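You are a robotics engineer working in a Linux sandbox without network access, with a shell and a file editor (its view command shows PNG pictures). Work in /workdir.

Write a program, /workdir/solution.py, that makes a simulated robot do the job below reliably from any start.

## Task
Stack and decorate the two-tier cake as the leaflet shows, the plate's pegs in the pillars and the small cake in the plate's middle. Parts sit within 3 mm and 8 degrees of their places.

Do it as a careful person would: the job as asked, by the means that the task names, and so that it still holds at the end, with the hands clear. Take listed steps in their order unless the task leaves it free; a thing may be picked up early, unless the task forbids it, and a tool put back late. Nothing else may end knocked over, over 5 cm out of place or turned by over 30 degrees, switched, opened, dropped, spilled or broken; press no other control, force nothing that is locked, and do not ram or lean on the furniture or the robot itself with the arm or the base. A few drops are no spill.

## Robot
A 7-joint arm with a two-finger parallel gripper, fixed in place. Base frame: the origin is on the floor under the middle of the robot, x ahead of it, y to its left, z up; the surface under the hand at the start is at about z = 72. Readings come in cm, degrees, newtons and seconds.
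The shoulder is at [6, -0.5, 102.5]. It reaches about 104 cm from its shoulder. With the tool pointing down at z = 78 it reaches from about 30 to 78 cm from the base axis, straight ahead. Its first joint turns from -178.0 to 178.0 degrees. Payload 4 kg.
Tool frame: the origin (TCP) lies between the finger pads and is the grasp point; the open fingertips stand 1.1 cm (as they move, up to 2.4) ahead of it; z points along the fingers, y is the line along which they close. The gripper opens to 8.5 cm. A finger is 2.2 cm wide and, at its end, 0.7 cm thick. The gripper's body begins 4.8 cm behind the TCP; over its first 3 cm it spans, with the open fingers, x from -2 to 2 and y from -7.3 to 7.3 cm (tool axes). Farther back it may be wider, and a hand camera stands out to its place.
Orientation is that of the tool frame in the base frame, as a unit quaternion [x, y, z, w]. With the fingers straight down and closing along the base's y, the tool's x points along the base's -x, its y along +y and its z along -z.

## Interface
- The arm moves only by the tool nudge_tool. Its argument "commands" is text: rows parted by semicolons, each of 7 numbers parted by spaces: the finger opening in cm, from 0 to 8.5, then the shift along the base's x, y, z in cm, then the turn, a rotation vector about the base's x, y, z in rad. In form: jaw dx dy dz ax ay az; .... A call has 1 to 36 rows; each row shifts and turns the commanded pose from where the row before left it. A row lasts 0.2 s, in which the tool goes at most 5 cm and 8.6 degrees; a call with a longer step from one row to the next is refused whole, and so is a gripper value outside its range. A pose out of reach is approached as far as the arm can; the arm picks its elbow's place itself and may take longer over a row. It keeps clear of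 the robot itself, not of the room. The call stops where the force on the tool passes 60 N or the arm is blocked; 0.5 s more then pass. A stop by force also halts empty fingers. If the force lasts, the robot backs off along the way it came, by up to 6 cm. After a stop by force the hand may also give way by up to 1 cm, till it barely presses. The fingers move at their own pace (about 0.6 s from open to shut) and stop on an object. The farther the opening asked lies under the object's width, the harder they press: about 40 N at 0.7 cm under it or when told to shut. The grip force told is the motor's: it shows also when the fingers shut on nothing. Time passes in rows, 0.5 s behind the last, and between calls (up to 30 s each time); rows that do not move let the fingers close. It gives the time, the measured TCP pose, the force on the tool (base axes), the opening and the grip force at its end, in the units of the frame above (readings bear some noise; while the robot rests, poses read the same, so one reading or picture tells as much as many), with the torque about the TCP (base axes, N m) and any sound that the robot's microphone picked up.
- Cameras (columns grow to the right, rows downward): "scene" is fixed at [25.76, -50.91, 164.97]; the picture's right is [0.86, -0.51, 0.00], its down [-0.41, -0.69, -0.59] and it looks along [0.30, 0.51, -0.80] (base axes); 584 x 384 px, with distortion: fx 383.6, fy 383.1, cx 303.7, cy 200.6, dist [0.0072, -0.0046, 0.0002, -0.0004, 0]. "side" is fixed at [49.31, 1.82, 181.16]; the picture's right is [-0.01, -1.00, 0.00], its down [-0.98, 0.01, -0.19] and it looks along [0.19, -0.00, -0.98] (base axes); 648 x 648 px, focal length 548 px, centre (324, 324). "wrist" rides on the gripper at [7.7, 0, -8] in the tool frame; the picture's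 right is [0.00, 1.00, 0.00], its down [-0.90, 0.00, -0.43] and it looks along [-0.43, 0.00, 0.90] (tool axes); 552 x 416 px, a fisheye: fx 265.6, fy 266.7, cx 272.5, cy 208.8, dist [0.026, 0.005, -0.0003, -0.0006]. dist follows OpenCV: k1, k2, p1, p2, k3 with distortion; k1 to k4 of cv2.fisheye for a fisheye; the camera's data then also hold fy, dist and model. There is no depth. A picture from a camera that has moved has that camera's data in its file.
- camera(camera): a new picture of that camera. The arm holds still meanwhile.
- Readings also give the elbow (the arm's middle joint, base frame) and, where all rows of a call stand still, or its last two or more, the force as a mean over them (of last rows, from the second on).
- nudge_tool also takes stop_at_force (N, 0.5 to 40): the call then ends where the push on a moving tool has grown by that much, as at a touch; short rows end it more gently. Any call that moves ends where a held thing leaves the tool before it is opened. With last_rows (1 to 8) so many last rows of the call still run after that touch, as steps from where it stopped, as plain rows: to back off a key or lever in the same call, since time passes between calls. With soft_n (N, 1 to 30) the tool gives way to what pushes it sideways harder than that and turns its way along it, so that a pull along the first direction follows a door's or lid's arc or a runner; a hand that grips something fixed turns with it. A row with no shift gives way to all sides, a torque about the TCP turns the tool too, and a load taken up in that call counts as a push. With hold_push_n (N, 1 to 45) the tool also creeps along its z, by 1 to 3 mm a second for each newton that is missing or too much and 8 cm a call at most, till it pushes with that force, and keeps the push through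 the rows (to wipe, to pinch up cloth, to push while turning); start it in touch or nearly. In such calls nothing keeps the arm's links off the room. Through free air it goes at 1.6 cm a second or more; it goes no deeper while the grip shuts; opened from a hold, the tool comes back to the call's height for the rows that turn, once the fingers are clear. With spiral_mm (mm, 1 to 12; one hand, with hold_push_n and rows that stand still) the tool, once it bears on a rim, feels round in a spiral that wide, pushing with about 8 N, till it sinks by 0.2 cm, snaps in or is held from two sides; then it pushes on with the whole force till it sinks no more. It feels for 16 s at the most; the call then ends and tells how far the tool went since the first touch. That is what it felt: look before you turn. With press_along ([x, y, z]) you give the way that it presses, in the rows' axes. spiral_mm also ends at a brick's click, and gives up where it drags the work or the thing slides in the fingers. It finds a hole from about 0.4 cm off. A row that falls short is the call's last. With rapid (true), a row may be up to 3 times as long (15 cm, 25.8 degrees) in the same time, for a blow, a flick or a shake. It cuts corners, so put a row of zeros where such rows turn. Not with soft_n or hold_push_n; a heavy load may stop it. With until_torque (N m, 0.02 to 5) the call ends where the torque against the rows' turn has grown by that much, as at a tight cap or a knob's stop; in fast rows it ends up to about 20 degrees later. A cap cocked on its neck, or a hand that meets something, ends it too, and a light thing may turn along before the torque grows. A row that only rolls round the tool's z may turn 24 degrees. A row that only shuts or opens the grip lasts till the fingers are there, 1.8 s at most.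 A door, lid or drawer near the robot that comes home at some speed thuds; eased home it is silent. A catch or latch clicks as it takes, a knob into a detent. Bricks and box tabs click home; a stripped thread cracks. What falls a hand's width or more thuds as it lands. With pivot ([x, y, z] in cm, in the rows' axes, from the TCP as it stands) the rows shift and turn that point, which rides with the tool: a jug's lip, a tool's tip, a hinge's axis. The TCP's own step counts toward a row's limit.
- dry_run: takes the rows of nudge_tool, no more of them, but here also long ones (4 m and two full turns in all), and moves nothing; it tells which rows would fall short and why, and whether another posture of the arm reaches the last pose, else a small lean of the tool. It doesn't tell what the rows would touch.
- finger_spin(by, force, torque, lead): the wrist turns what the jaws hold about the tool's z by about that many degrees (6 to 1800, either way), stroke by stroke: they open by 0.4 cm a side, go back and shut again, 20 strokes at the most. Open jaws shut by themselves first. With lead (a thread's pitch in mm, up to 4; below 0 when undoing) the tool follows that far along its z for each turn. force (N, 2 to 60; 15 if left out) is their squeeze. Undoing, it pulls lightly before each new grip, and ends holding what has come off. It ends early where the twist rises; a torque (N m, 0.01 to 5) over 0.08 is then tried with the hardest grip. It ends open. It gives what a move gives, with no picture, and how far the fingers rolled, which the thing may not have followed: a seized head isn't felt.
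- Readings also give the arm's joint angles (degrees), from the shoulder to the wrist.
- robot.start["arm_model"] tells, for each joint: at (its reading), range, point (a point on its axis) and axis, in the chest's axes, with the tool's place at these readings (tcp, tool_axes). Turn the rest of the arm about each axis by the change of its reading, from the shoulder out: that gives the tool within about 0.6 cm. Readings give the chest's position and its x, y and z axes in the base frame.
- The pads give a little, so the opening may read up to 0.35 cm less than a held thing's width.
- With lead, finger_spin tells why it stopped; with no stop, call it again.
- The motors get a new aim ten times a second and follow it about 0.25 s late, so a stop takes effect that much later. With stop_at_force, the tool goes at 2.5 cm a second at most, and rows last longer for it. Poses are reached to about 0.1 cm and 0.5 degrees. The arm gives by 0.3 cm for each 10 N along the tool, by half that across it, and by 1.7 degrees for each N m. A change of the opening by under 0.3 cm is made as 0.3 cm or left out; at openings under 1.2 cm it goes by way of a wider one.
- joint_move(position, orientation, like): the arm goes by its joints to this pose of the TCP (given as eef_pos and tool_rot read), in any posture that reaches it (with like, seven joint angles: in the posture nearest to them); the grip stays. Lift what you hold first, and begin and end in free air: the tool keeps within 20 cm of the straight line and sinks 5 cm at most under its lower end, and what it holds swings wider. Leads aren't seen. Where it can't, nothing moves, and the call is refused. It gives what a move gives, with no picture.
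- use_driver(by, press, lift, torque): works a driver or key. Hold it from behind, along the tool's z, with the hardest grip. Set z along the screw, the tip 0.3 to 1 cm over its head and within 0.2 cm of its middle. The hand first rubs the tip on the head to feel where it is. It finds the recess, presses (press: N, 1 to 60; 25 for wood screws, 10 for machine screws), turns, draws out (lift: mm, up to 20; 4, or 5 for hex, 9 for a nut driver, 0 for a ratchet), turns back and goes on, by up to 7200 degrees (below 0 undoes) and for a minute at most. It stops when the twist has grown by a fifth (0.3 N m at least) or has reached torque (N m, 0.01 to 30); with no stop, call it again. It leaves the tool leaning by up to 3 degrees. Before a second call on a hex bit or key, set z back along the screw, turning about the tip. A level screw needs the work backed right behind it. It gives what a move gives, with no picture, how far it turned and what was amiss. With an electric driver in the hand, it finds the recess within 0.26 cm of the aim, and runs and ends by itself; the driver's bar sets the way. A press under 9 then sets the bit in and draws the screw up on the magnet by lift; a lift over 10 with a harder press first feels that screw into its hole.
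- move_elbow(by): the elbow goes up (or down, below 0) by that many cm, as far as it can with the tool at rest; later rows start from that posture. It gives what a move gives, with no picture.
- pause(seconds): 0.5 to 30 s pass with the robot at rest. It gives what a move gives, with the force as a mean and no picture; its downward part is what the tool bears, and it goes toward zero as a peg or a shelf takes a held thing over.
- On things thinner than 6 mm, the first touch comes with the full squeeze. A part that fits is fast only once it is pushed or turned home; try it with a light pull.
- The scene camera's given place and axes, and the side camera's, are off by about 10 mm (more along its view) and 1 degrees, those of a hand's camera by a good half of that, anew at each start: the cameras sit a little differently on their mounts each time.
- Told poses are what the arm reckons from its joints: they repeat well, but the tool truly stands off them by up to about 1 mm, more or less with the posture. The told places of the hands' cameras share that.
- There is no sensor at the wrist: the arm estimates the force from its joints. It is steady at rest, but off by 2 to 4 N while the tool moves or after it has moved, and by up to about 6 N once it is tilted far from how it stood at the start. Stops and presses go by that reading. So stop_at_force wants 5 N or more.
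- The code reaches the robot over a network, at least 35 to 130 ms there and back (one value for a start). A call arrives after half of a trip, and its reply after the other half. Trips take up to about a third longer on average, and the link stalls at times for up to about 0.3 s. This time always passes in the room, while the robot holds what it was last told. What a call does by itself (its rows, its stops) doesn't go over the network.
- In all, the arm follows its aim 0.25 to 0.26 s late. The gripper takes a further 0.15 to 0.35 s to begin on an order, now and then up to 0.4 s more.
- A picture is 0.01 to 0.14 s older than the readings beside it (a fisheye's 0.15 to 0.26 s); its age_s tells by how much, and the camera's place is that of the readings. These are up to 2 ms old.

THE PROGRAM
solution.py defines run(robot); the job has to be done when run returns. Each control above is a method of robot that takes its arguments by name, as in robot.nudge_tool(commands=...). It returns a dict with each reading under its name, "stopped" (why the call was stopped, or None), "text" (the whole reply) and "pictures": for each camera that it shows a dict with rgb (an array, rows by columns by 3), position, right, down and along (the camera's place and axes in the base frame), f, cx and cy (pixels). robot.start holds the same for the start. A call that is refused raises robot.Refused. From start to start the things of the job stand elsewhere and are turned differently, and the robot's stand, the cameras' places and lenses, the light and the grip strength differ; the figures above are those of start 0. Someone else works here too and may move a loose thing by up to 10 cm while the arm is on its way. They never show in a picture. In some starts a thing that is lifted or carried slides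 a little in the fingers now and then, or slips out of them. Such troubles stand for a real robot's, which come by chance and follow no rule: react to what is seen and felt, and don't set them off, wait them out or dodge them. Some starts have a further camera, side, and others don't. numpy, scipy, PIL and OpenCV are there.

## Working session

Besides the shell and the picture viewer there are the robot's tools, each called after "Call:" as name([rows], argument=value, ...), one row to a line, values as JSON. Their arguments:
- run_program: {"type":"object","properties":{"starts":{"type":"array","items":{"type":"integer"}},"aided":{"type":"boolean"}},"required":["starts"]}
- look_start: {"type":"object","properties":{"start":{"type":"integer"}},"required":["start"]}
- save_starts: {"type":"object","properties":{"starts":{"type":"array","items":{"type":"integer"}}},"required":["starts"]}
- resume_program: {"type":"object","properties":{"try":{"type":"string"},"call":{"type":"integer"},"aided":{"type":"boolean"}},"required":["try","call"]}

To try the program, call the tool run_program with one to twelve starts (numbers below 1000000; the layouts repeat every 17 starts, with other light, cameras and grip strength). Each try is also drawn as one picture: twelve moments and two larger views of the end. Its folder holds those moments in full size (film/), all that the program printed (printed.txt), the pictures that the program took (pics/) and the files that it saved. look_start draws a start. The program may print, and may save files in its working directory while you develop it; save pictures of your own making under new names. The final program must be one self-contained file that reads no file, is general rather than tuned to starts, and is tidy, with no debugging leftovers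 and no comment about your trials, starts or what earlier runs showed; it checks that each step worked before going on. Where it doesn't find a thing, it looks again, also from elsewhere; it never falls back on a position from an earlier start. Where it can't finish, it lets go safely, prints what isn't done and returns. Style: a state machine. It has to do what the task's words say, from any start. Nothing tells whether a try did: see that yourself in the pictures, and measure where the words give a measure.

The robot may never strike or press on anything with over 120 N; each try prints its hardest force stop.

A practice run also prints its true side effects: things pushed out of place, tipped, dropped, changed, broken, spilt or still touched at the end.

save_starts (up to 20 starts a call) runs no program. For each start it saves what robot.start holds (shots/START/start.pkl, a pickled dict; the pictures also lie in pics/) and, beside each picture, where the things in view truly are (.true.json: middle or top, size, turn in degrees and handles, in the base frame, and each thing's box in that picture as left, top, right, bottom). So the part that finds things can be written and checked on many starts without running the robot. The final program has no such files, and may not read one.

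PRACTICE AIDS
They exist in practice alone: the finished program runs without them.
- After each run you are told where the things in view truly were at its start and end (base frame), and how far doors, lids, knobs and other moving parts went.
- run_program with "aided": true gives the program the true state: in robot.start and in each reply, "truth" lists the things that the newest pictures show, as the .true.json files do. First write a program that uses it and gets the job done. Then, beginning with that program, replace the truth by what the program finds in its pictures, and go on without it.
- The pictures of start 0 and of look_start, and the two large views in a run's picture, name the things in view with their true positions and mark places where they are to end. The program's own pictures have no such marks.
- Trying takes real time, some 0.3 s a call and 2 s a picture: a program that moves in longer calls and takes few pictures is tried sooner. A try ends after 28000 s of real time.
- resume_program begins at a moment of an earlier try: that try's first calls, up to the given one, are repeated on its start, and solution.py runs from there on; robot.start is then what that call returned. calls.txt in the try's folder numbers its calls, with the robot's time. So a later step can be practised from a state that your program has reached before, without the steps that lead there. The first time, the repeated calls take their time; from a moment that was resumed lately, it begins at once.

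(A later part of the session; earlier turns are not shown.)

```bash
cd /workdir && ls -la . src dev && cat src/10_geometry.py
```

```text
.:
total 44
drwxr-xr-x  9 agent agent 4096 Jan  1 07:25 .
drwxr-xr-x 22 root  root  4096 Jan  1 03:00 ..
drwxr-xr-x  2 agent agent 4096 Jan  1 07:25 dev
drwxr-xr-x  2 agent agent 4096 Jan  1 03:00 pics
drwxr-xr-x 29 agent agent 4096 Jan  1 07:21 runs
drwxr-xr-x 19 agent agent 4096 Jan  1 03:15 shots
-rw-r--r--  1 agent agent 7533 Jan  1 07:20 solution.py
drwxr-xr-x  2 agent agent 4096 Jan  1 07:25 src
drwxr-xr-x  3 agent agent 4096 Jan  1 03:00 start0
drwxr-xr-x  2 agent agent 4096 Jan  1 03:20 v

dev:
total 36
drwxr-xr-x 2 agent agent 4096 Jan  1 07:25 .
drwxr-xr-x 9 agent agent 4096 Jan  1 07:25 ..
-rw-r--r-- 1 agent agent 1262 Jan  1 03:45 cam.py
-rw-r--r-- 1 agent agent 1073 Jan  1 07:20 e1.py
-rw-r--r-- 1 agent agent 6460 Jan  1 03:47 lib0.py
-rw-r--r-- 1 agent agent  796 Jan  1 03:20 mont.py
-rw-r--r-- 1 agent agent  676 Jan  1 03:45 t1.py
-rw-r--r-- 1 agent agent  648 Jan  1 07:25 t_kin.py

src:
total 28
drwxr-xr-x 2 agent agent  4096 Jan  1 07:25 .
drwxr-xr-x 9 agent agent  4096 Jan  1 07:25 ..
-rw-r--r-- 1 agent agent  3929 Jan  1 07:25 10_geometry.py
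-rw-r--r-- 1 agent agent 12584 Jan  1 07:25 20_arm.py
"""Stack and decorate the two-tier cake with one arm and its wrist camera.

The job is a state machine (class Job). Lengths are in cm, in the robot's base frame
unless a frame is named. A part's own frame has its origin in the middle of its foot
and its z along its upright axis.
"""
import itertools
import math

import cv2
import numpy as np
from scipy.optimize import least_squares
from scipy.spatial.transform import Rotation


class Setback(Exception):
    """A step did not work out; the state machine looks again and retries it."""


# ---------------------------------------------------------------------- geometry

EX, EY, UP = np.eye(3)


def norm(v):
    return np.linalg.norm(v, axis=-1)


def unit(v):
    v = np.asarray(v, float)
    return v / np.maximum(norm(v), 1e-12)[..., None]


def level(v):
    """The horizontal part of a vector."""
    return np.asarray(v, float) * [1, 1, 0]


def heading(azimuth, dip=0.0):
    """The direction at an azimuth, dipping below the horizontal (degrees)."""
    a, d = math.radians(azimuth), math.radians(dip)
    return np.array([math.cos(a) * math.cos(d), math.sin(a) * math.cos(d), -math.sin(d)])


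def azimuth_of(v):
    return math.degrees(math.atan2(v[1], v[0]))


def wrap(angle, period=360.0):
    return (angle + period / 2) % period - period / 2


def angle_between(a, b):
    return math.degrees(math.acos(np.clip(unit(a) @ unit(b), -1, 1)))


def spin(axis, degrees):
    return Rotation.from_rotvec(unit(axis) * math.radians(degrees)).as_matrix()


def axes(z, x):
    """The rotation with this z axis whose x axis comes nearest to x."""
    z = unit(z)
    x = unit(x - z * np.dot(x, z))
    return np.column_stack([x, np.cross(z, x), z])


def circle(radius, z=0.0, count=48):
    a = np.arange(count) * 2 * np.pi / count
    return np.column_stack([radius * np.cos(a), radius * np.sin(a), np.full(count, float(z))])


class Pose:
    """A rigid frame; calling it maps points from that frame to its parent."""

    def __init__(self, p=(0, 0, 0), R=np.eye(3)):
        self.p, self.R = np.array(p, float), np.array(R, float)
        self.x, self.y, self.z = self.R.T

    def __call__(self, points):
        return np.asarray(points, float) @ self.R.T + self.p

    def __mul__(self, other):
        return Pose(self(other.p), self.R @ other.R)

    def inverse(self):
        return Pose(-self.p @ self.R, self.R.T)

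    def moved(self, shift):
        return Pose(self.p + shift, self.R)

    def turned(self, rotation, about):
        return Pose(rotation @ (self.p - about) + about, rotation @ self.R)

    def turn_to(self, other):
        """The rotation vector that takes this frame's axes to the other's."""
        return Rotation.from_matrix(other.R @ self.R.T).as_rotvec()

    def towards(self, other, share):
        turn = Rotation.from_rotvec(share * self.turn_to(other)).as_matrix()
        return Pose(self.p + share * (other.p - self.p), turn @ self.R)


def upright(p, yaw=0.0):
    return Pose(p, spin(UP, yaw))


# A solid is a function that gives the distance of points from its surface.

def box(pose, low, high):
    middle, half = np.add(high, low) / 2, np.subtract(high, low) / 2
    local = pose.inverse()

    def distance(points):
        d = np.abs(local(points) - middle) - half
        return norm(np.maximum(d, 0)) + np.minimum(d.max(-1), 0)
    return distance


def cylinder(pose, radius, low, high):
    local = pose.inverse()

    def distance(points):
        q = local(points)
        side = np.hypot(q[..., 0], q[..., 1]) - radius
        end = np.abs(q[..., 2] - (low + high) / 2) - (high - low) / 2
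        return np.hypot(np.maximum(side, 0), np.maximum(end, 0)) + np.minimum(np.maximum(side, end), 0)
    return distance


def clearance(solids, centres, radii):
    """The least distance between the solids and each set of balls."""
    return np.min([(solid(centres) - radii).min(-1) for solid in solids], axis=0)
```

```bash
cd /workdir && cat src/20_arm.py
```

```text
# ---------------------------------------------------------------------- the arm

JAW_OPEN = 8.5
PAD_HALF_WIDTH = 1.1
PAD_THICKNESS = 0.75
CAMERA_SEAT = np.array([7.7, 0.0, -8.0])


def fingertip(gap):
    """How far the fingertips stand ahead of the TCP at an opening."""
    return math.sqrt(5.75 ** 2 - (gap / 2 - 0.57) ** 2) - 3.3


def finger_balls(gap):
    """Balls (x, y, z, radius; tool frame) that fill both fingers."""
    tip, y = fingertip(gap), gap / 2
    balls = [(x, y + out, tip, 0.0) for x in (-1.1, 1.1) for out in (0, PAD_THICKNESS)]
    balls += [(x, y + 0.38, tip - back, 0.38) for x in (-0.75, 0, 0.75) for back in (0.38, 1.1, 1.9, 2.7, 3.4)]
    elbow = 5.2 + 0.15 * gap
    for x in (-0.7, 0.7):
        balls += [(x, y + 1.0, tip - 3.0, 0.6), (x, y + 1.6, tip - 4.2, 0.8), (x, y + 2.4, tip - 5.1, 0.7),
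                  (x, (y + 2.4 + elbow) / 2, (tip - 11.9) / 2, 0.8), (x, elbow, -6.8, 0.8), (x, 4.6, -8.4, 0.9),
                  (1.8 * x, y + 0.9, tip - 4.6, 0.6), (1.8 * x, y / 2 + 1.1, (tip - 10.6) / 2, 0.6)]
    balls = np.array(balls)
    return np.vstack([balls, balls * [1, -1, 1, 1]])


def hand_balls(gap):
    """Balls that fill the fingers, the palm, the camera and the wrist."""
    palm = [(0, y, -6.8, 2.0) for y in (-2, 0, 2)] + [(0, 0, z, 4.0) for z in (-11.5, -14)]
    camera = [(7.7, y, -9, 2.2) for y in (-1, 1)] + [(5, 0, -11, 2.0)]
    wrist = [(0, 0, z, 4.8) for z in np.arange(-18, -32, -3.25)]
    return np.vstack([finger_balls(gap), palm, camera, wrist])


def hand_clearance(solids, poses, balls):
    """For each tool pose, the clearance of balls that ride with the tool."""
    p, R = np.array([pose.p for pose in poses]), np.array([pose.R for pose in poses])
    return clearance(solids, balls[:, :3] @ R.transpose(0, 2, 1) + p[:, None], balls[:, 3])


class Kinematics:
    """Forward and inverse kinematics of the shoulder-elbow-wrist arm (radians)."""

    def __init__(self, start):
        model, chest = start['arm_model'], np.array(start['chest position'], float)
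        self.zero, self.limits = np.radians(model['at']), np.radians(model['range'])
        self.points, self.axes = np.array(model['point']) + chest, unit(model['axis'])
        self.tool = Pose(np.array(model['tcp']) + chest, Rotation.from_quat(start['tool_rot']).as_matrix())
        self.shoulder = np.append(self.points[0, :2], self.points[1, 2])
        self.lengths = norm(np.diff([*self.points[1::2], self.tool.p], axis=0))

    def forward(self, q):
        """Tool positions and rotations, joint points and joint axes for rows of joint angles."""
        R, t = np.tile(np.eye(3), (len(q), 1, 1)), np.zeros((len(q), 3))
        points, joint_axes = [], []
        for point, axis, angle in zip(self.points, self.axes, (q - self.zero).T):
            points.append(R @ point + t)
            joint_axes.append(R @ axis)
            R = R @ Rotation.from_rotvec(angle[:, None] * axis).as_matrix()
            t = points[-1] - R @ point
        return R @ self.tool.p + t, R @ self.tool.R, np.stack(points, 1), np.stack(joint_axes, 1)

    def pose(self, q):
        p, R = self.forward(q[None])[:2]
        return Pose(p[0], R[0])

    def postures(self, poses):
        """Rough joint angles [pose, variant] for some elbow swivels and both wrist flips, and their strain."""
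        p, R = np.array([pose.p for pose in poses]), np.array([pose.R for pose in poses])
        upper, fore, hand = self.lengths
        reach = p - hand * R[:, :, 2] - self.shoulder
        span, along = norm(reach), unit(reach)
        rise = unit(UP - along * along[:, 2:])
        lead = (span ** 2 + upper ** 2 - fore ** 2) / (2 * span)
        bulge = np.sqrt(np.maximum(upper ** 2 - lead ** 2, 0))
        angles, strains = [], []
        for swivel in np.radians([0, -20, 20, -40, 40]):
            elbow = along * lead[:, None] + bulge[:, None] * (math.cos(swivel) * rise
                                                              + math.sin(swivel) * np.cross(along, rise))
            q1 = np.arctan2(elbow[:, 1], elbow[:, 0])
            q2 = np.arccos(np.clip(elbow[:, 2] / upper, -1, 1))
            link = Rotation.from_euler('ZY', np.column_stack([q1, q2]))
            forearm = link.inv().apply(unit(reach - elbow))
            q3, q4 = np.arctan2(forearm[:, 1], forearm[:, 0]), np.arccos(np.clip(forearm[:, 2], -1, 1))
            link = link * Rotation.from_euler('ZY', np.column_stack([q3, q4]))
            W = link.inv().as_matrix() @ (R * [-1, -1, 1])
            for flip in (1, -1):
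                q5 = np.arctan2(flip * W[:, 1, 2], flip * W[:, 0, 2])
                q6 = flip * np.arccos(np.clip(W[:, 2, 2], -1, 1))
                q7 = np.arctan2(flip * W[:, 2, 1], -flip * W[:, 2, 0])
                q = np.column_stack([q1, q2, -q3, q4, -q5, q6, -q7])
                room = np.degrees(np.minimum(q - self.limits[:, 0], self.limits[:, 1] - q))
                room[:, 5] = np.minimum(room[:, 5], np.degrees(np.abs(q6)) - 8)
                strain = (np.maximum(1 - room / [30, 30, 30, 20, 50, 15, 40], 0) ** 2).sum(1)
                strain += 1.5 * swivel ** 2 + 0.1 * q5 ** 2 + 0.02 * q7 ** 2
                angles.append(q)
                strains.append(np.where((room.min(1) > 2) & (span < upper + fore - 0.2), strain, np.inf))
        return np.stack(angles, 1), np.stack(strains, 1)

    def exact(self, q, pose):
        """The joint angles next to q that put the tool at the pose."""
        for _ in range(8):
            p, R, points, joint_axes = (value[0] for value in self.forward(q[None]))
            error = np.append(pose.p - p, 30 * Pose(p, R).turn_to(pose))
            jacobian = np.vstack([np.cross(joint_axes, p - points).T, 30 * joint_axes.T])
            q = q + jacobian.T @ np.linalg.solve(jacobian @ jacobian.T + 3 * np.eye(6), error)
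        return q

    def body(self, q, balls):
        """Centres and radii of the balls on the tool and along the forearm, for rows of joint angles."""
        p, R, points, _ = self.forward(q)
        share = np.linspace(0, 1, 7)[:, None]
        forearm = points[:, 3, None] * (1 - share) + points[:, 5, None] * share
        centres = np.concatenate([balls[:, :3] @ R.transpose(0, 2, 1) + p[:, None], forearm], 1)
        return centres, np.append(balls[:, 3], np.full(len(share), 5.5))


class Arm:
    """Moves the tool and keeps the latest readings."""

    def __init__(self, robot):
        self.robot = robot
        self.kinematics = Kinematics(robot.start)
        self.jaw = JAW_OPEN
        self.load = np.zeros((0, 4))
        self._read(robot.start)
        self.aim = self.pose

    def _read(self, reply):
        self.pose = Pose(reply['eef_pos'], Rotation.from_quat(reply['tool_rot']).as_matrix())
        self.q = np.radians(reply['joint angles'])
        self.gap, self.squeeze = reply['finger_gap'], reply['gripper_force']
        self.force = np.array(reply['contact_force'], float)
        self.stopped = reply['stopped']

    def balls(self):
        return np.vstack([hand_balls(self.gap), self.load])

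    def rows(self, rows, **options):
        """Run rows of (opening, shift, turn) in one call."""
        text = '; '.join(' '.join(f'{value:.4f}' for value in (jaw, *shift, *turn)) for jaw, shift, turn in rows)
        self._read(self.robot.nudge_tool(commands=text, **options))
        for self.jaw, shift, turn in rows:
            self.aim = Pose(self.aim.p + shift, Rotation.from_rotvec(turn).as_matrix() @ self.aim.R)
        if self.stopped or not self.is_at(self.aim, 0.6, 3):
            self.aim = self.pose

    def is_at(self, pose, within, degrees):
        return norm(pose.p - self.pose.p) < within and np.degrees(norm(self.pose.turn_to(pose))) < degrees

    def set_jaw(self, opening):
        self.rows([(min(max(opening, 0.0), JAW_OPEN), np.zeros(3), np.zeros(3))])

    def _stride(self, goal, speed, **options):
        shift, turn = goal.p - self.aim.p, self.aim.turn_to(goal)
        count = max(1, math.ceil(max(norm(shift) / (0.2 * speed), np.degrees(norm(turn)) / min(8, 0.8 * speed))))
        self.rows([(self.jaw, shift / count, turn / count)] * min(count, 36), **options)
        return count <= 36

    def line(self, goal, speed=20.0):
        """Move straight to a pose at a speed in cm/s."""
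        misses = 0
        while misses < 3:
            if self._stride(goal, speed) and self.is_at(goal, 0.45, 2):
                return
            if self.stopped and 'held thing' not in self.stopped:
                break
            misses += self.aim is self.pose
        raise Setback(f'the tool did not get to its goal ({self.stopped or "out of reach"})')

    def trim(self, goal):
        """Take out what the tool stands off a pose that it has just been sent to."""
        for _ in range(2):
            if not self.is_at(goal, 0.05, 0.3):
                self.rows([(self.jaw, goal.p - self.pose.p, self.pose.turn_to(goal))])

    def feel(self, goal, speed=0.8, force=5.0):
        """Move slowly to a pose; True if something was touched on the way."""
        while not (self._stride(goal, speed, stop_at_force=force) or self.stopped):
            pass
        return bool(self.stopped)

    def strain(self, poses, solids):
        """For each pose the strain of the easiest posture that keeps the forearm clear, and that posture."""
        q, strain = self.kinematics.postures(poses)
        able = np.isfinite(strain)
        if able.any():
            clear = clearance(solids, *self.kinematics.body(q[able], np.zeros((0, 4))))
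            strain[able] += np.where(clear > 0.5, np.maximum(1 - clear / 5, 0), np.inf)
        best = strain.argmin(1)
        index = np.arange(len(poses))
        return strain[index, best], q[index, best]

    def travel(self, goal, solids):
        """Go to a pose in free air, by the joints, on the lowest way that is clear."""
        strain, rough = self.strain([goal], solids)
        if not np.isfinite(strain[0]):
            raise Setback('a pose is out of reach')
        last = self.kinematics.exact(rough[0], goal)
        ways = [[self.q, last]]
        for rise, pull in sorted(itertools.product((4, 8, 13, 19, 26), (0, 8, 16)), key=sum):
            height = max(self.pose.p[2], goal.p[2]) + rise
            over = [self.kinematics.exact(q, pose.moved(UP * (height - pose.p[2]) - pull * unit(level(pose.p))))
                    for q, pose in ((self.q, self.pose), (last, goal))]
            ways.append([self.q, *over, last])
        way = next((way for way in ways if self._is_clear(way, solids)), None)
        if way is None:
            raise Setback('there is no clear way to a pose')
        for start, end in zip(way, way[1:]):
            self._swing(start, end, goal if end is last else self.kinematics.pose(end))
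        self.line(goal)

    def _is_clear(self, way, solids):
        q = np.vstack([np.linspace(a, b, 2 + int(np.abs(b - a).max() / 0.04)) for a, b in zip(way, way[1:])])
        limits = self.kinematics.limits
        if (np.array(way[1:]) < limits[:, 0]).any() or (np.array(way[1:]) > limits[:, 1]).any():
            return False
        centres, radii = self.kinematics.body(q, self.balls())
        clear = clearance(solids, centres, radii)
        wanted = np.minimum(2.5, np.minimum(*(clear[end] - 0.3 + 0.3 * norm(centres - centres[end]).max(1)
                                              for end in (0, -1))))
        return bool((clear >= wanted).all())

    def _swing(self, start, end, pose, depth=0):
        """Go by the joints from one posture to the next, in halves where the robot would take a detour."""
        track = self.kinematics.forward(np.linspace(start, end, 9))[0]
        direct = (norm(track - np.linspace(track[0], track[-1], 9)).max() < 14
                  and track[:, 2].min() > min(track[0, 2], track[-1, 2]) - 3)
        if direct:
            try:
                self._read(self.robot.joint_move(position=pose.p.tolist(), like=np.degrees(end).tolist(),
                                                 orientation=Rotation.from_matrix(pose.R).as_quat().tolist()))
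                self.aim = self.pose
            except self.robot.Refused:
                direct = False
        if not direct:
            if depth >= 3:
                raise Setback('the arm refuses a move')
            middle = (start + end) / 2
            self._swing(start, middle, self.kinematics.pose(middle), depth + 1)
            self._swing(middle, end, pose, depth + 1)
        elif not self.is_at(pose, 2.0, 6):
            raise Setback(f'the arm stopped on its way ({self.stopped})')
```

```bash
cd /workdir && cat dev/lib0.py && cat dev/cam.py && cat dev/mont.py
```

```text
import numpy as np, pickle, math
from scipy.spatial.transform import Rotation as Rot
_log=open('log.txt','w')
def log(*a): print(*a,file=_log,flush=True)
np.set_printoptions(precision=2, suppress=True, linewidth=200)
def unit(v):
    v=np.asarray(v,float); return v/np.linalg.norm(v)
def frame(z,x):
    z=unit(z); x=np.asarray(x,float); x=unit(x-z*(x@z)); return np.column_stack([x,np.cross(z,x),z])
DOWN=frame([0,0,-1],[-1,0,0])
class Arm:
    def __init__(s,robot):
        s.r=robot; s.take(robot.start); s.jaw=8.5; s.shots=[]
    def take(s,rep):
        s.rep=rep; s.p=np.array(rep['eef_pos'],float); s.R=Rot.from_quat(rep['tool_rot']).as_matrix()
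        return rep
    def rows(s,p0,R0,p1,R1,jaw,step=4.5,turn=8):
        d=np.asarray(p1)-p0; w=Rot.from_matrix(R1@R0.T).as_rotvec()
        n=max(1,int(np.ceil(max(np.linalg.norm(d)/step,np.degrees(np.linalg.norm(w))/turn))))
        return [[jaw,*(d/n),*(w/n)]]*n
    def send(s,rows,**kw):
        for i in range(0,len(rows),36):
            rep=s.take(s.r.nudge_tool(commands='; '.join(' '.join('%.4f'%v for v in r) for r in rows[i:i+36]),**kw))
            if rep['stopped']: print('STOP',rep['stopped']); break
        return rep
    def go(s,p=None,R=None,jaw=None,step=4.5,turn=8,**kw):
        if jaw is not None: s.jaw=jaw
        p=s.p if p is None else np.asarray(p,float); R=s.R if R is None else R
        rep=s.send(s.rows(s.p,s.R,p,R,s.jaw,step,turn),**kw)
        log('go',p,'err',s.p-p,'%.2f'%np.degrees(Rot.from_matrix(R@s.R.T).magnitude()),'F',rep['contact_force'],'gap',rep['finger_gap'],rep['gripper_force'],'q',rep['joint angles'],'t',rep['t'])
        return rep
    def shot(s,name,cam='wrist'):
        rep=s.r.camera(camera=cam)
        s.shots.append(dict(name=name,pic=rep['pictures'][cam],p=s.p,R=s.R,truth=rep.get('truth'),gap=s.rep["finger_gap"],q=s.rep["joint angles"]))
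        pickle.dump(s.shots,open('shots.pkl','wb'))
        return rep
def truth(rep,name):
    t=rep['truth']
    if isinstance(t,dict): t=t.get('things',t)
    return [x for x in t if x['name']==name]

def rodrigues(axis,ang):
    x,y,z=axis; K=np.array([[0,-z,y],[z,0,-x],[-y,x,0]])
    return np.eye(3)+math.sin(ang)*K+(1-math.cos(ang))*K@K
class Kin:
    def __init__(s,start):
        m=start['arm_model']; c=np.array(start['chest position'],float)
        s.q0=np.radians(m['at']); s.pt=np.array(m['point'],float)+c; s.ax=np.array([unit(v) for v in m['axis']])
        s.tcp=np.array(m['tcp'],float)+c; s.R0=Rot.from_quat(start['tool_rot']).as_matrix(); s.lim=np.radians(m['range'])
    def fk(s,q):
        R=np.eye(3); t=np.zeros(3); P=[];A=[]
        for i in range(7):
            P.append(R@s.pt[i]+t); A.append(R@s.ax[i])
            Ri=rodrigues(s.ax[i],q[i]-s.q0[i]); t=R@(s.pt[i]-Ri@s.pt[i])+t; R=R@Ri
        return R@s.tcp+t,R@s.R0,np.array(P),np.array(A)
    def ik(s,p,R,q):
        q=np.array(q,float)
        for it in range(60):
            pp,RR,P,A=s.fk(q)
            e=np.r_[p-pp,30*Rot.from_matrix(R@RR.T).as_rotvec()]
            if np.linalg.norm(e)<0.02: return q
            J=np.vstack([np.cross(A,pp-P).T,30*A.T]); J[:,2]*=0.2
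            dq=J.T@np.linalg.solve(J@J.T+np.eye(6)*2,e); dq[2]*=0.2
            q=np.clip(q+dq*min(1,0.4/np.abs(dq).max()),s.lim[:,0]+.03,s.lim[:,1]-.03)
        return None
    def best(s,p,R):
        az=math.atan2(p[1],p[0]-6); sols=[]
        for q5 in (0,-1.5,1.5):
          for q6 in (1.2,-1.0):
            for q7 in (-2,0,2):
                q=s.ik(np.array(p,float),R,[az,.6,0,1.3,q5,q6,q7])
                if q is not None: sols.append(q)
        if not sols: return None
        return min(sols,key=lambda q:abs(q[2])*2+abs(q[4])+max(0,abs(q[6])-2.6)*3)
def jmove(a,k,p,R):
    q=k.best(p,R)
    if q is None: print('no ik',p); return False
    try: rep=a.take(a.r.joint_move(position=[float(v) for v in p],orientation=[float(v) for v in Rot.from_matrix(R).as_quat()],like=[float(v) for v in np.degrees(q)]))
    except a.r.Refused as e:
        print('refused',e); return False
    log('jmove',np.degrees(q),rep['joint angles'],a.p-p,rep['t'],rep['stopped']); return True

def dirv(az,el):
    az,el=np.radians([az,el]); return np.array([np.cos(az)*np.cos(el),np.sin(az)*np.cos(el),-np.sin(el)])
def tr(a,name,cam='scene'):
    rep=a.r.camera(camera=cam)
    return [(x['centre'],x['yaw'],x['tilt']) for x in truth(rep,name)]
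def grip(a,jaw,n=3):
    a.jaw=jaw; rep=a.send([[jaw,0,0,0,0,0,0]]*n); return rep['finger_gap'],rep['gripper_force'],rep['contact_force']
import numpy as np, cv2
class Cam:
    def __init__(s,pic):
        s.rgb=pic['rgb']; s.c=np.array(pic['position'],float); s.R=np.column_stack([pic['right'],pic['down'],pic['along']])
        s.f=np.array([pic['f'],pic.get('fy',pic['f'])]); s.pp=np.array([pic['cx'],pic['cy']]); s.k=np.array(pic.get('dist',[0,0,0,0,0]),float); s.fish=pic.get('model')=='fisheye'
    def proj(s,P):
        q=(np.asarray(P,float)-s.c)@s.R; r=np.hypot(q[...,0],q[...,1])+1e-9
        if s.fish:
            t=np.arctan2(r,q[...,2]); t2=t*t; d=t*(1+t2*(s.k[0]+t2*(s.k[1]+t2*(s.k[2]+t2*s.k[3]))))
        else:
            t=r/q[...,2]; d=t*(1+s.k[0]*t*t+s.k[1]*t**4)
        return q[...,:2]*(d/r)[...,None]*s.f+s.pp
    def ray(s,uv):
        m=(np.asarray(uv,float)-s.pp)/s.f; d=np.hypot(m[...,0],m[...,1])+1e-9; t=d.copy()
        for _ in range(8): t2=t*t; t=d/(1+t2*(s.k[0]+t2*(s.k[1]+t2*(s.k[2]+t2*s.k[3]))))
        v=np.concatenate([m*(np.sin(t)/d)[...,None],np.cos(t)[...,None]],-1)
        return v@s.R.T
    def plane(s,o,u,v,half,res):
        n=int(half/res); g=np.arange(-n,n+1)*res
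        P=np.array(o)+g[None,:,None]*np.array(u)+g[:,None,None]*np.array(v)
        uv=s.proj(P).astype(np.float32)
        return cv2.remap(s.rgb,uv[...,0],uv[...,1],cv2.INTER_CUBIC)
def tipz(g): return 1.1+np.sqrt(5.75**2-(3.7-(8.54-g)/2)**2)-4.4
def roundness(a,c,h):
    D=frame([0,0,-1],h); a.go([*a.p[:2],88],D); a.go([*(c-3*h)[:2],86],D); a.r.pause(seconds=4)
    rep=a.shot('round'); cam=Cam(rep['pictures']['wrist']); t=truth(rep,'small iced cake')[0]['centre']
    im=cam.plane([t[0],t[1],t[2]+2.3],np.cross(h,[0,0,1]),-h,7,0.025).astype(int)
    m=((im[...,0]>0.95*im[...,1])&(im[...,0]-im[...,2]>4)&(im[...,0]>120)).astype(np.uint8)
    m=cv2.morphologyEx(m,cv2.MORPH_OPEN,np.ones((25,25),np.uint8))
    cs=max(cv2.findContours(m,cv2.RETR_EXTERNAL,cv2.CHAIN_APPROX_NONE)[0],key=cv2.contourArea)
    x,y,w,hh=cv2.boundingRect(cs); return 'w %.2f l %.2f'%(w*.025,hh*.025)
import numpy as np, cv2
class Cam:
    def __init__(s,pic):
        s.rgb=pic['rgb']; s.c=np.array(pic['position'],float); s.R=np.column_stack([pic['right'],pic['down'],pic['along']])
        s.f=np.array([pic['f'],pic.get('fy',pic['f'])]); s.pp=np.array([pic['cx'],pic['cy']]); s.k=np.array(pic.get('dist',[0,0,0,0,0]),float); s.fish=pic.get('model')=='fisheye'
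    def proj(s,P):
        q=(np.asarray(P,float)-s.c)@s.R; r=np.hypot(q[...,0],q[...,1])+1e-9
        if s.fish:
            t=np.arctan2(r,q[...,2]); t2=t*t; d=t*(1+t2*(s.k[0]+t2*(s.k[1]+t2*(s.k[2]+t2*s.k[3]))))
        else:
            t=r/q[...,2]; d=t*(1+s.k[0]*t*t+s.k[1]*t**4)
        return q[...,:2]*(d/r)[...,None]*s.f+s.pp
    def ray(s,uv):
        m=(np.asarray(uv,float)-s.pp)/s.f; d=np.hypot(m[...,0],m[...,1])+1e-9; t=d.copy()
        for _ in range(8): t2=t*t; t=d/(1+t2*(s.k[0]+t2*(s.k[1]+t2*(s.k[2]+t2*s.k[3]))))
        v=np.concatenate([m*(np.sin(t)/d)[...,None],np.cos(t)[...,None]],-1)
        return v@s.R.T
    def plane(s,o,u,v,half,res):
        n=int(half/res); g=np.arange(-n,n+1)*res
        P=np.array(o)+g[None,:,None]*np.array(u)+g[:,None,None]*np.array(v)
        uv=s.proj(P).astype(np.float32)
        return cv2.remap(s.rgb,uv[...,0],uv[...,1],cv2.INTER_CUBIC)
import cv2,numpy as np,pickle,sys
def mont(ims,cols,out,labels=None):
    h=max(i.shape[0] for i in ims); w=max(i.shape[1] for i in ims)
    rows=(len(ims)+cols-1)//cols; M=np.zeros((rows*h,cols*w,3),np.uint8)
    for n,i in enumerate(ims):
        y,x=n//cols*h,n%cols*w; M[y:y+i.shape[0],x:x+i.shape[1]]=i if i.ndim==3 else i[...,None]
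        if labels: cv2.putText(M,str(labels[n]),(x+4,y+14),0,0.5,(255,255,0),1)
    cv2.imwrite(out,M[...,::-1])
if __name__=='__main__':
    S=pickle.load(open(sys.argv[1],'rb')); idx=eval(sys.argv[2]); cols=int(sys.argv[3]); sc=float(sys.argv[4]) if len(sys.argv)>4 else 1
    mont([cv2.resize(S[i]['pic']['rgb'],None,fx=sc,fy=sc,interpolation=cv2.INTER_CUBIC if sc>1 else cv2.INTER_AREA) for i in idx],cols,'v/m.png',[f"{i} {S[i]['name']}" for i in idx])
```

View /workdir/start0/pics/000_scene.png

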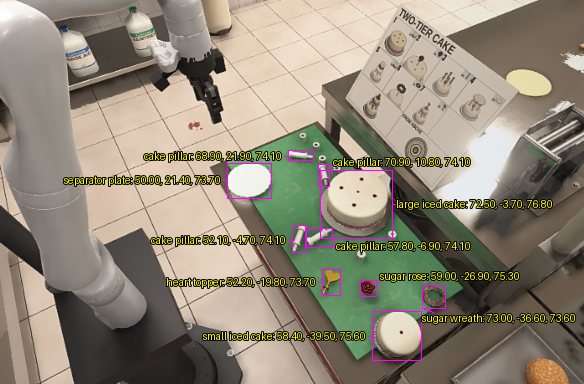

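View /workdir/start0/pics/000_side.png

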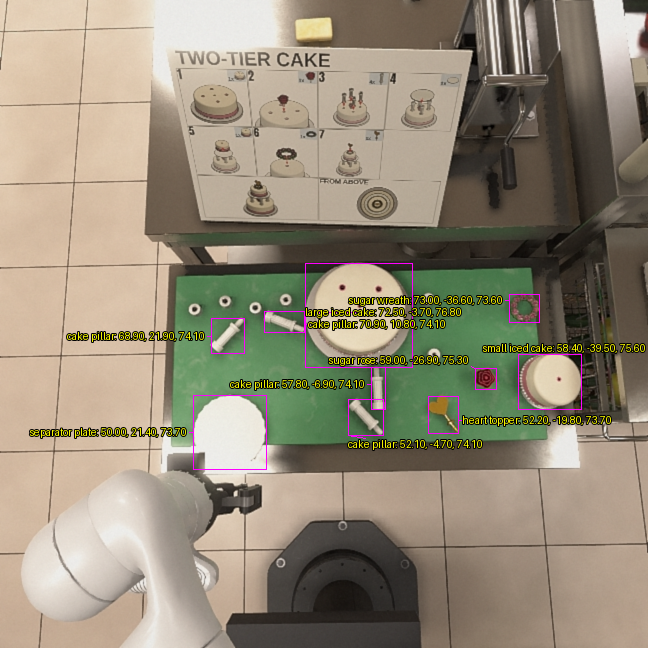

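```bash
cd /workdir && python3 dev/mont.py runs/004_start14/shots.pkl "range(20)" 4 0.8 && ls runs && python3 - <<'E'
import pickle,json
S=pickle.load(open('runs/004_start14/shots.pkl','rb'))
print(S[0]['truth'])
print({k:v for k,v in S[0]['pic'].items() if k!='rgb'})
E
```

```text
002_start14
003_start14
004_start14
005_start14
006_start2
007_start10
008_start10
009_start10
010_start10
011_start10
012_start10
013_start2
014_start2
014_start5
015_start14
016_start14
017_start10
017_start4
018_start10
018_start4
019_start10
019_start14
020_start10
020_start14
021_start10
021_start14
021_start5
[{'name': 'large iced cake', 'centre': [51.9, -7.7, 76.8], 'size': [21.0, 21.0, 7.7], 'yaw': -90.0, 'tilt': 0, 'foot_top_z': [73.0, 80.7]}, {'name': 'cake pillar', 'centre': [62.5, 7.8, 74.1], 'size': [2.3, 2.3, 8.0], 'yaw': 138.0, 'tilt': 91, 'foot_top_z': [72.6, 75.7]}, {'name': 'cake pillar', 'centre': [64.3, 17.9, 77.2], 'size': [2.3, 2.3, 8.0], 'yaw': -90.0, 'tilt': 0, 'foot_top_z': [73.2, 81.2]}, {'name': 'cake pillar', 'centre': [59.3, 26.7, 74.0], 'size': [2.3, 2.3, 8.0], 'yaw': -177.0, 'tilt': 96, 'foot_top_z': [72.4, 75.6]}, {'name': 'cake pillar', 'centre': [59.8, 19.0, 74.1], 'size': [2.3, 2.3, 8.0], 'yaw': -28.0, 'tilt': 90, 'foot_top_z': [72.5, 75.7]}, {'name': 'sugar rose', 'centre': [52.0, -33.4, 75.3], 'size': [3.6, 3.6, 4.7], 'yaw': 98.0, 'tilt': 0, 'foot_top_z': [73.0, 77.7]}, {'name': 'separator plate', 'centre': [42.9, 18.3, 73.7], 'size': [13.6, 13.6, 1.5], 'yaw': 124.0, 'tilt': 0, 'foot_top_z': [73.0, 74.5]}, {'name': 'small iced cake', 'centre': [40.4, -37.2, 75.6], 'size': [10.6, 10.6, 5.3], 'yaw': -153.0, 'tilt': 0, 'foot_top_z': [73.0, 78.3]}, {'name': 'sugar wreath', 'centre': [59.2, -31.4, 73.6], 'size': [5.6, 5.6, 1.2], 'yaw': -45.0, 'tilt': 0, 'foot_top_z':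 [73.0, 74.2]}, {'name': 'heart topper', 'centre': [64.0, -22.1, 76.9], 'size': [4.2, 1.6, 7.3], 'yaw': -90.0, 'tilt': 0, 'foot_top_z': [73.2, 80.5]}, {'name': 'cooking apple', 'centre': [47.1, -62.4, 66.6], 'size': [7.2, 7.2, 6.4], 'yaw': -8.0, 'tilt': 0, 'foot_top_z': [63.4, 69.8]}, {'name': 'sugared doughnut', 'centre': [52.8, -66.9, 88.8], 'corners': [[56.2, -66.0, 88.3], [51.9, -63.4, 88.3], [49.3, -67.7, 88.3], [53.6, -70.3, 88.3]], 'top_z': 91.2}, {'name': 'green prep board', 'centre': [53.4, -7.7, 73.6], 'size': [72.0, 34.0, 3.2], 'yaw': -90.0, 'tilt': 0, 'foot_top_z': [72.0, 75.2]}, {'name': 'cooking apple', 'centre': [58.5, -61.7, 66.6], 'size': [7.2, 7.2, 6.4], 'yaw': 2.0, 'tilt': 0, 'foot_top_z': [63.4, 69.8]}, {'name': 'sugared doughnut', 'centre': [62.0, -67.1, 88.8], 'corners': [[65.5, -66.3, 88.3], [61.1, -63.7, 88.3], [58.5, -68.0, 88.3], [62.9, -70.6, 88.3]], 'top_z': 91.2}, {'name': 'cooking apple', 'centre': [47.9, -71.7, 66.6], 'size': [7.2, 7.2, 6.4], 'yaw': -29.0, 'tilt': 0, 'foot_top_z': [63.4, 69.8]}]
{'position': array([ 44.99, -37.18,  92.64]), 'right': array([-4.0e-04, -1.0e+00, -2.6e-03]), 'down': array([-9.027e-01, -8.000e-04,  4.304e-01]), 'along': array([-0.4304,  0.0026, -0.9027]), 'f': 265.6, 'cx': 272.5, 'cy': 208.8, 'fy': 266.7, 'dist': array([ 0.026 ,  0.005 , -0.0003, -0.0006]), 'model': 'fisheye', 'age_s': 0.211}
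```

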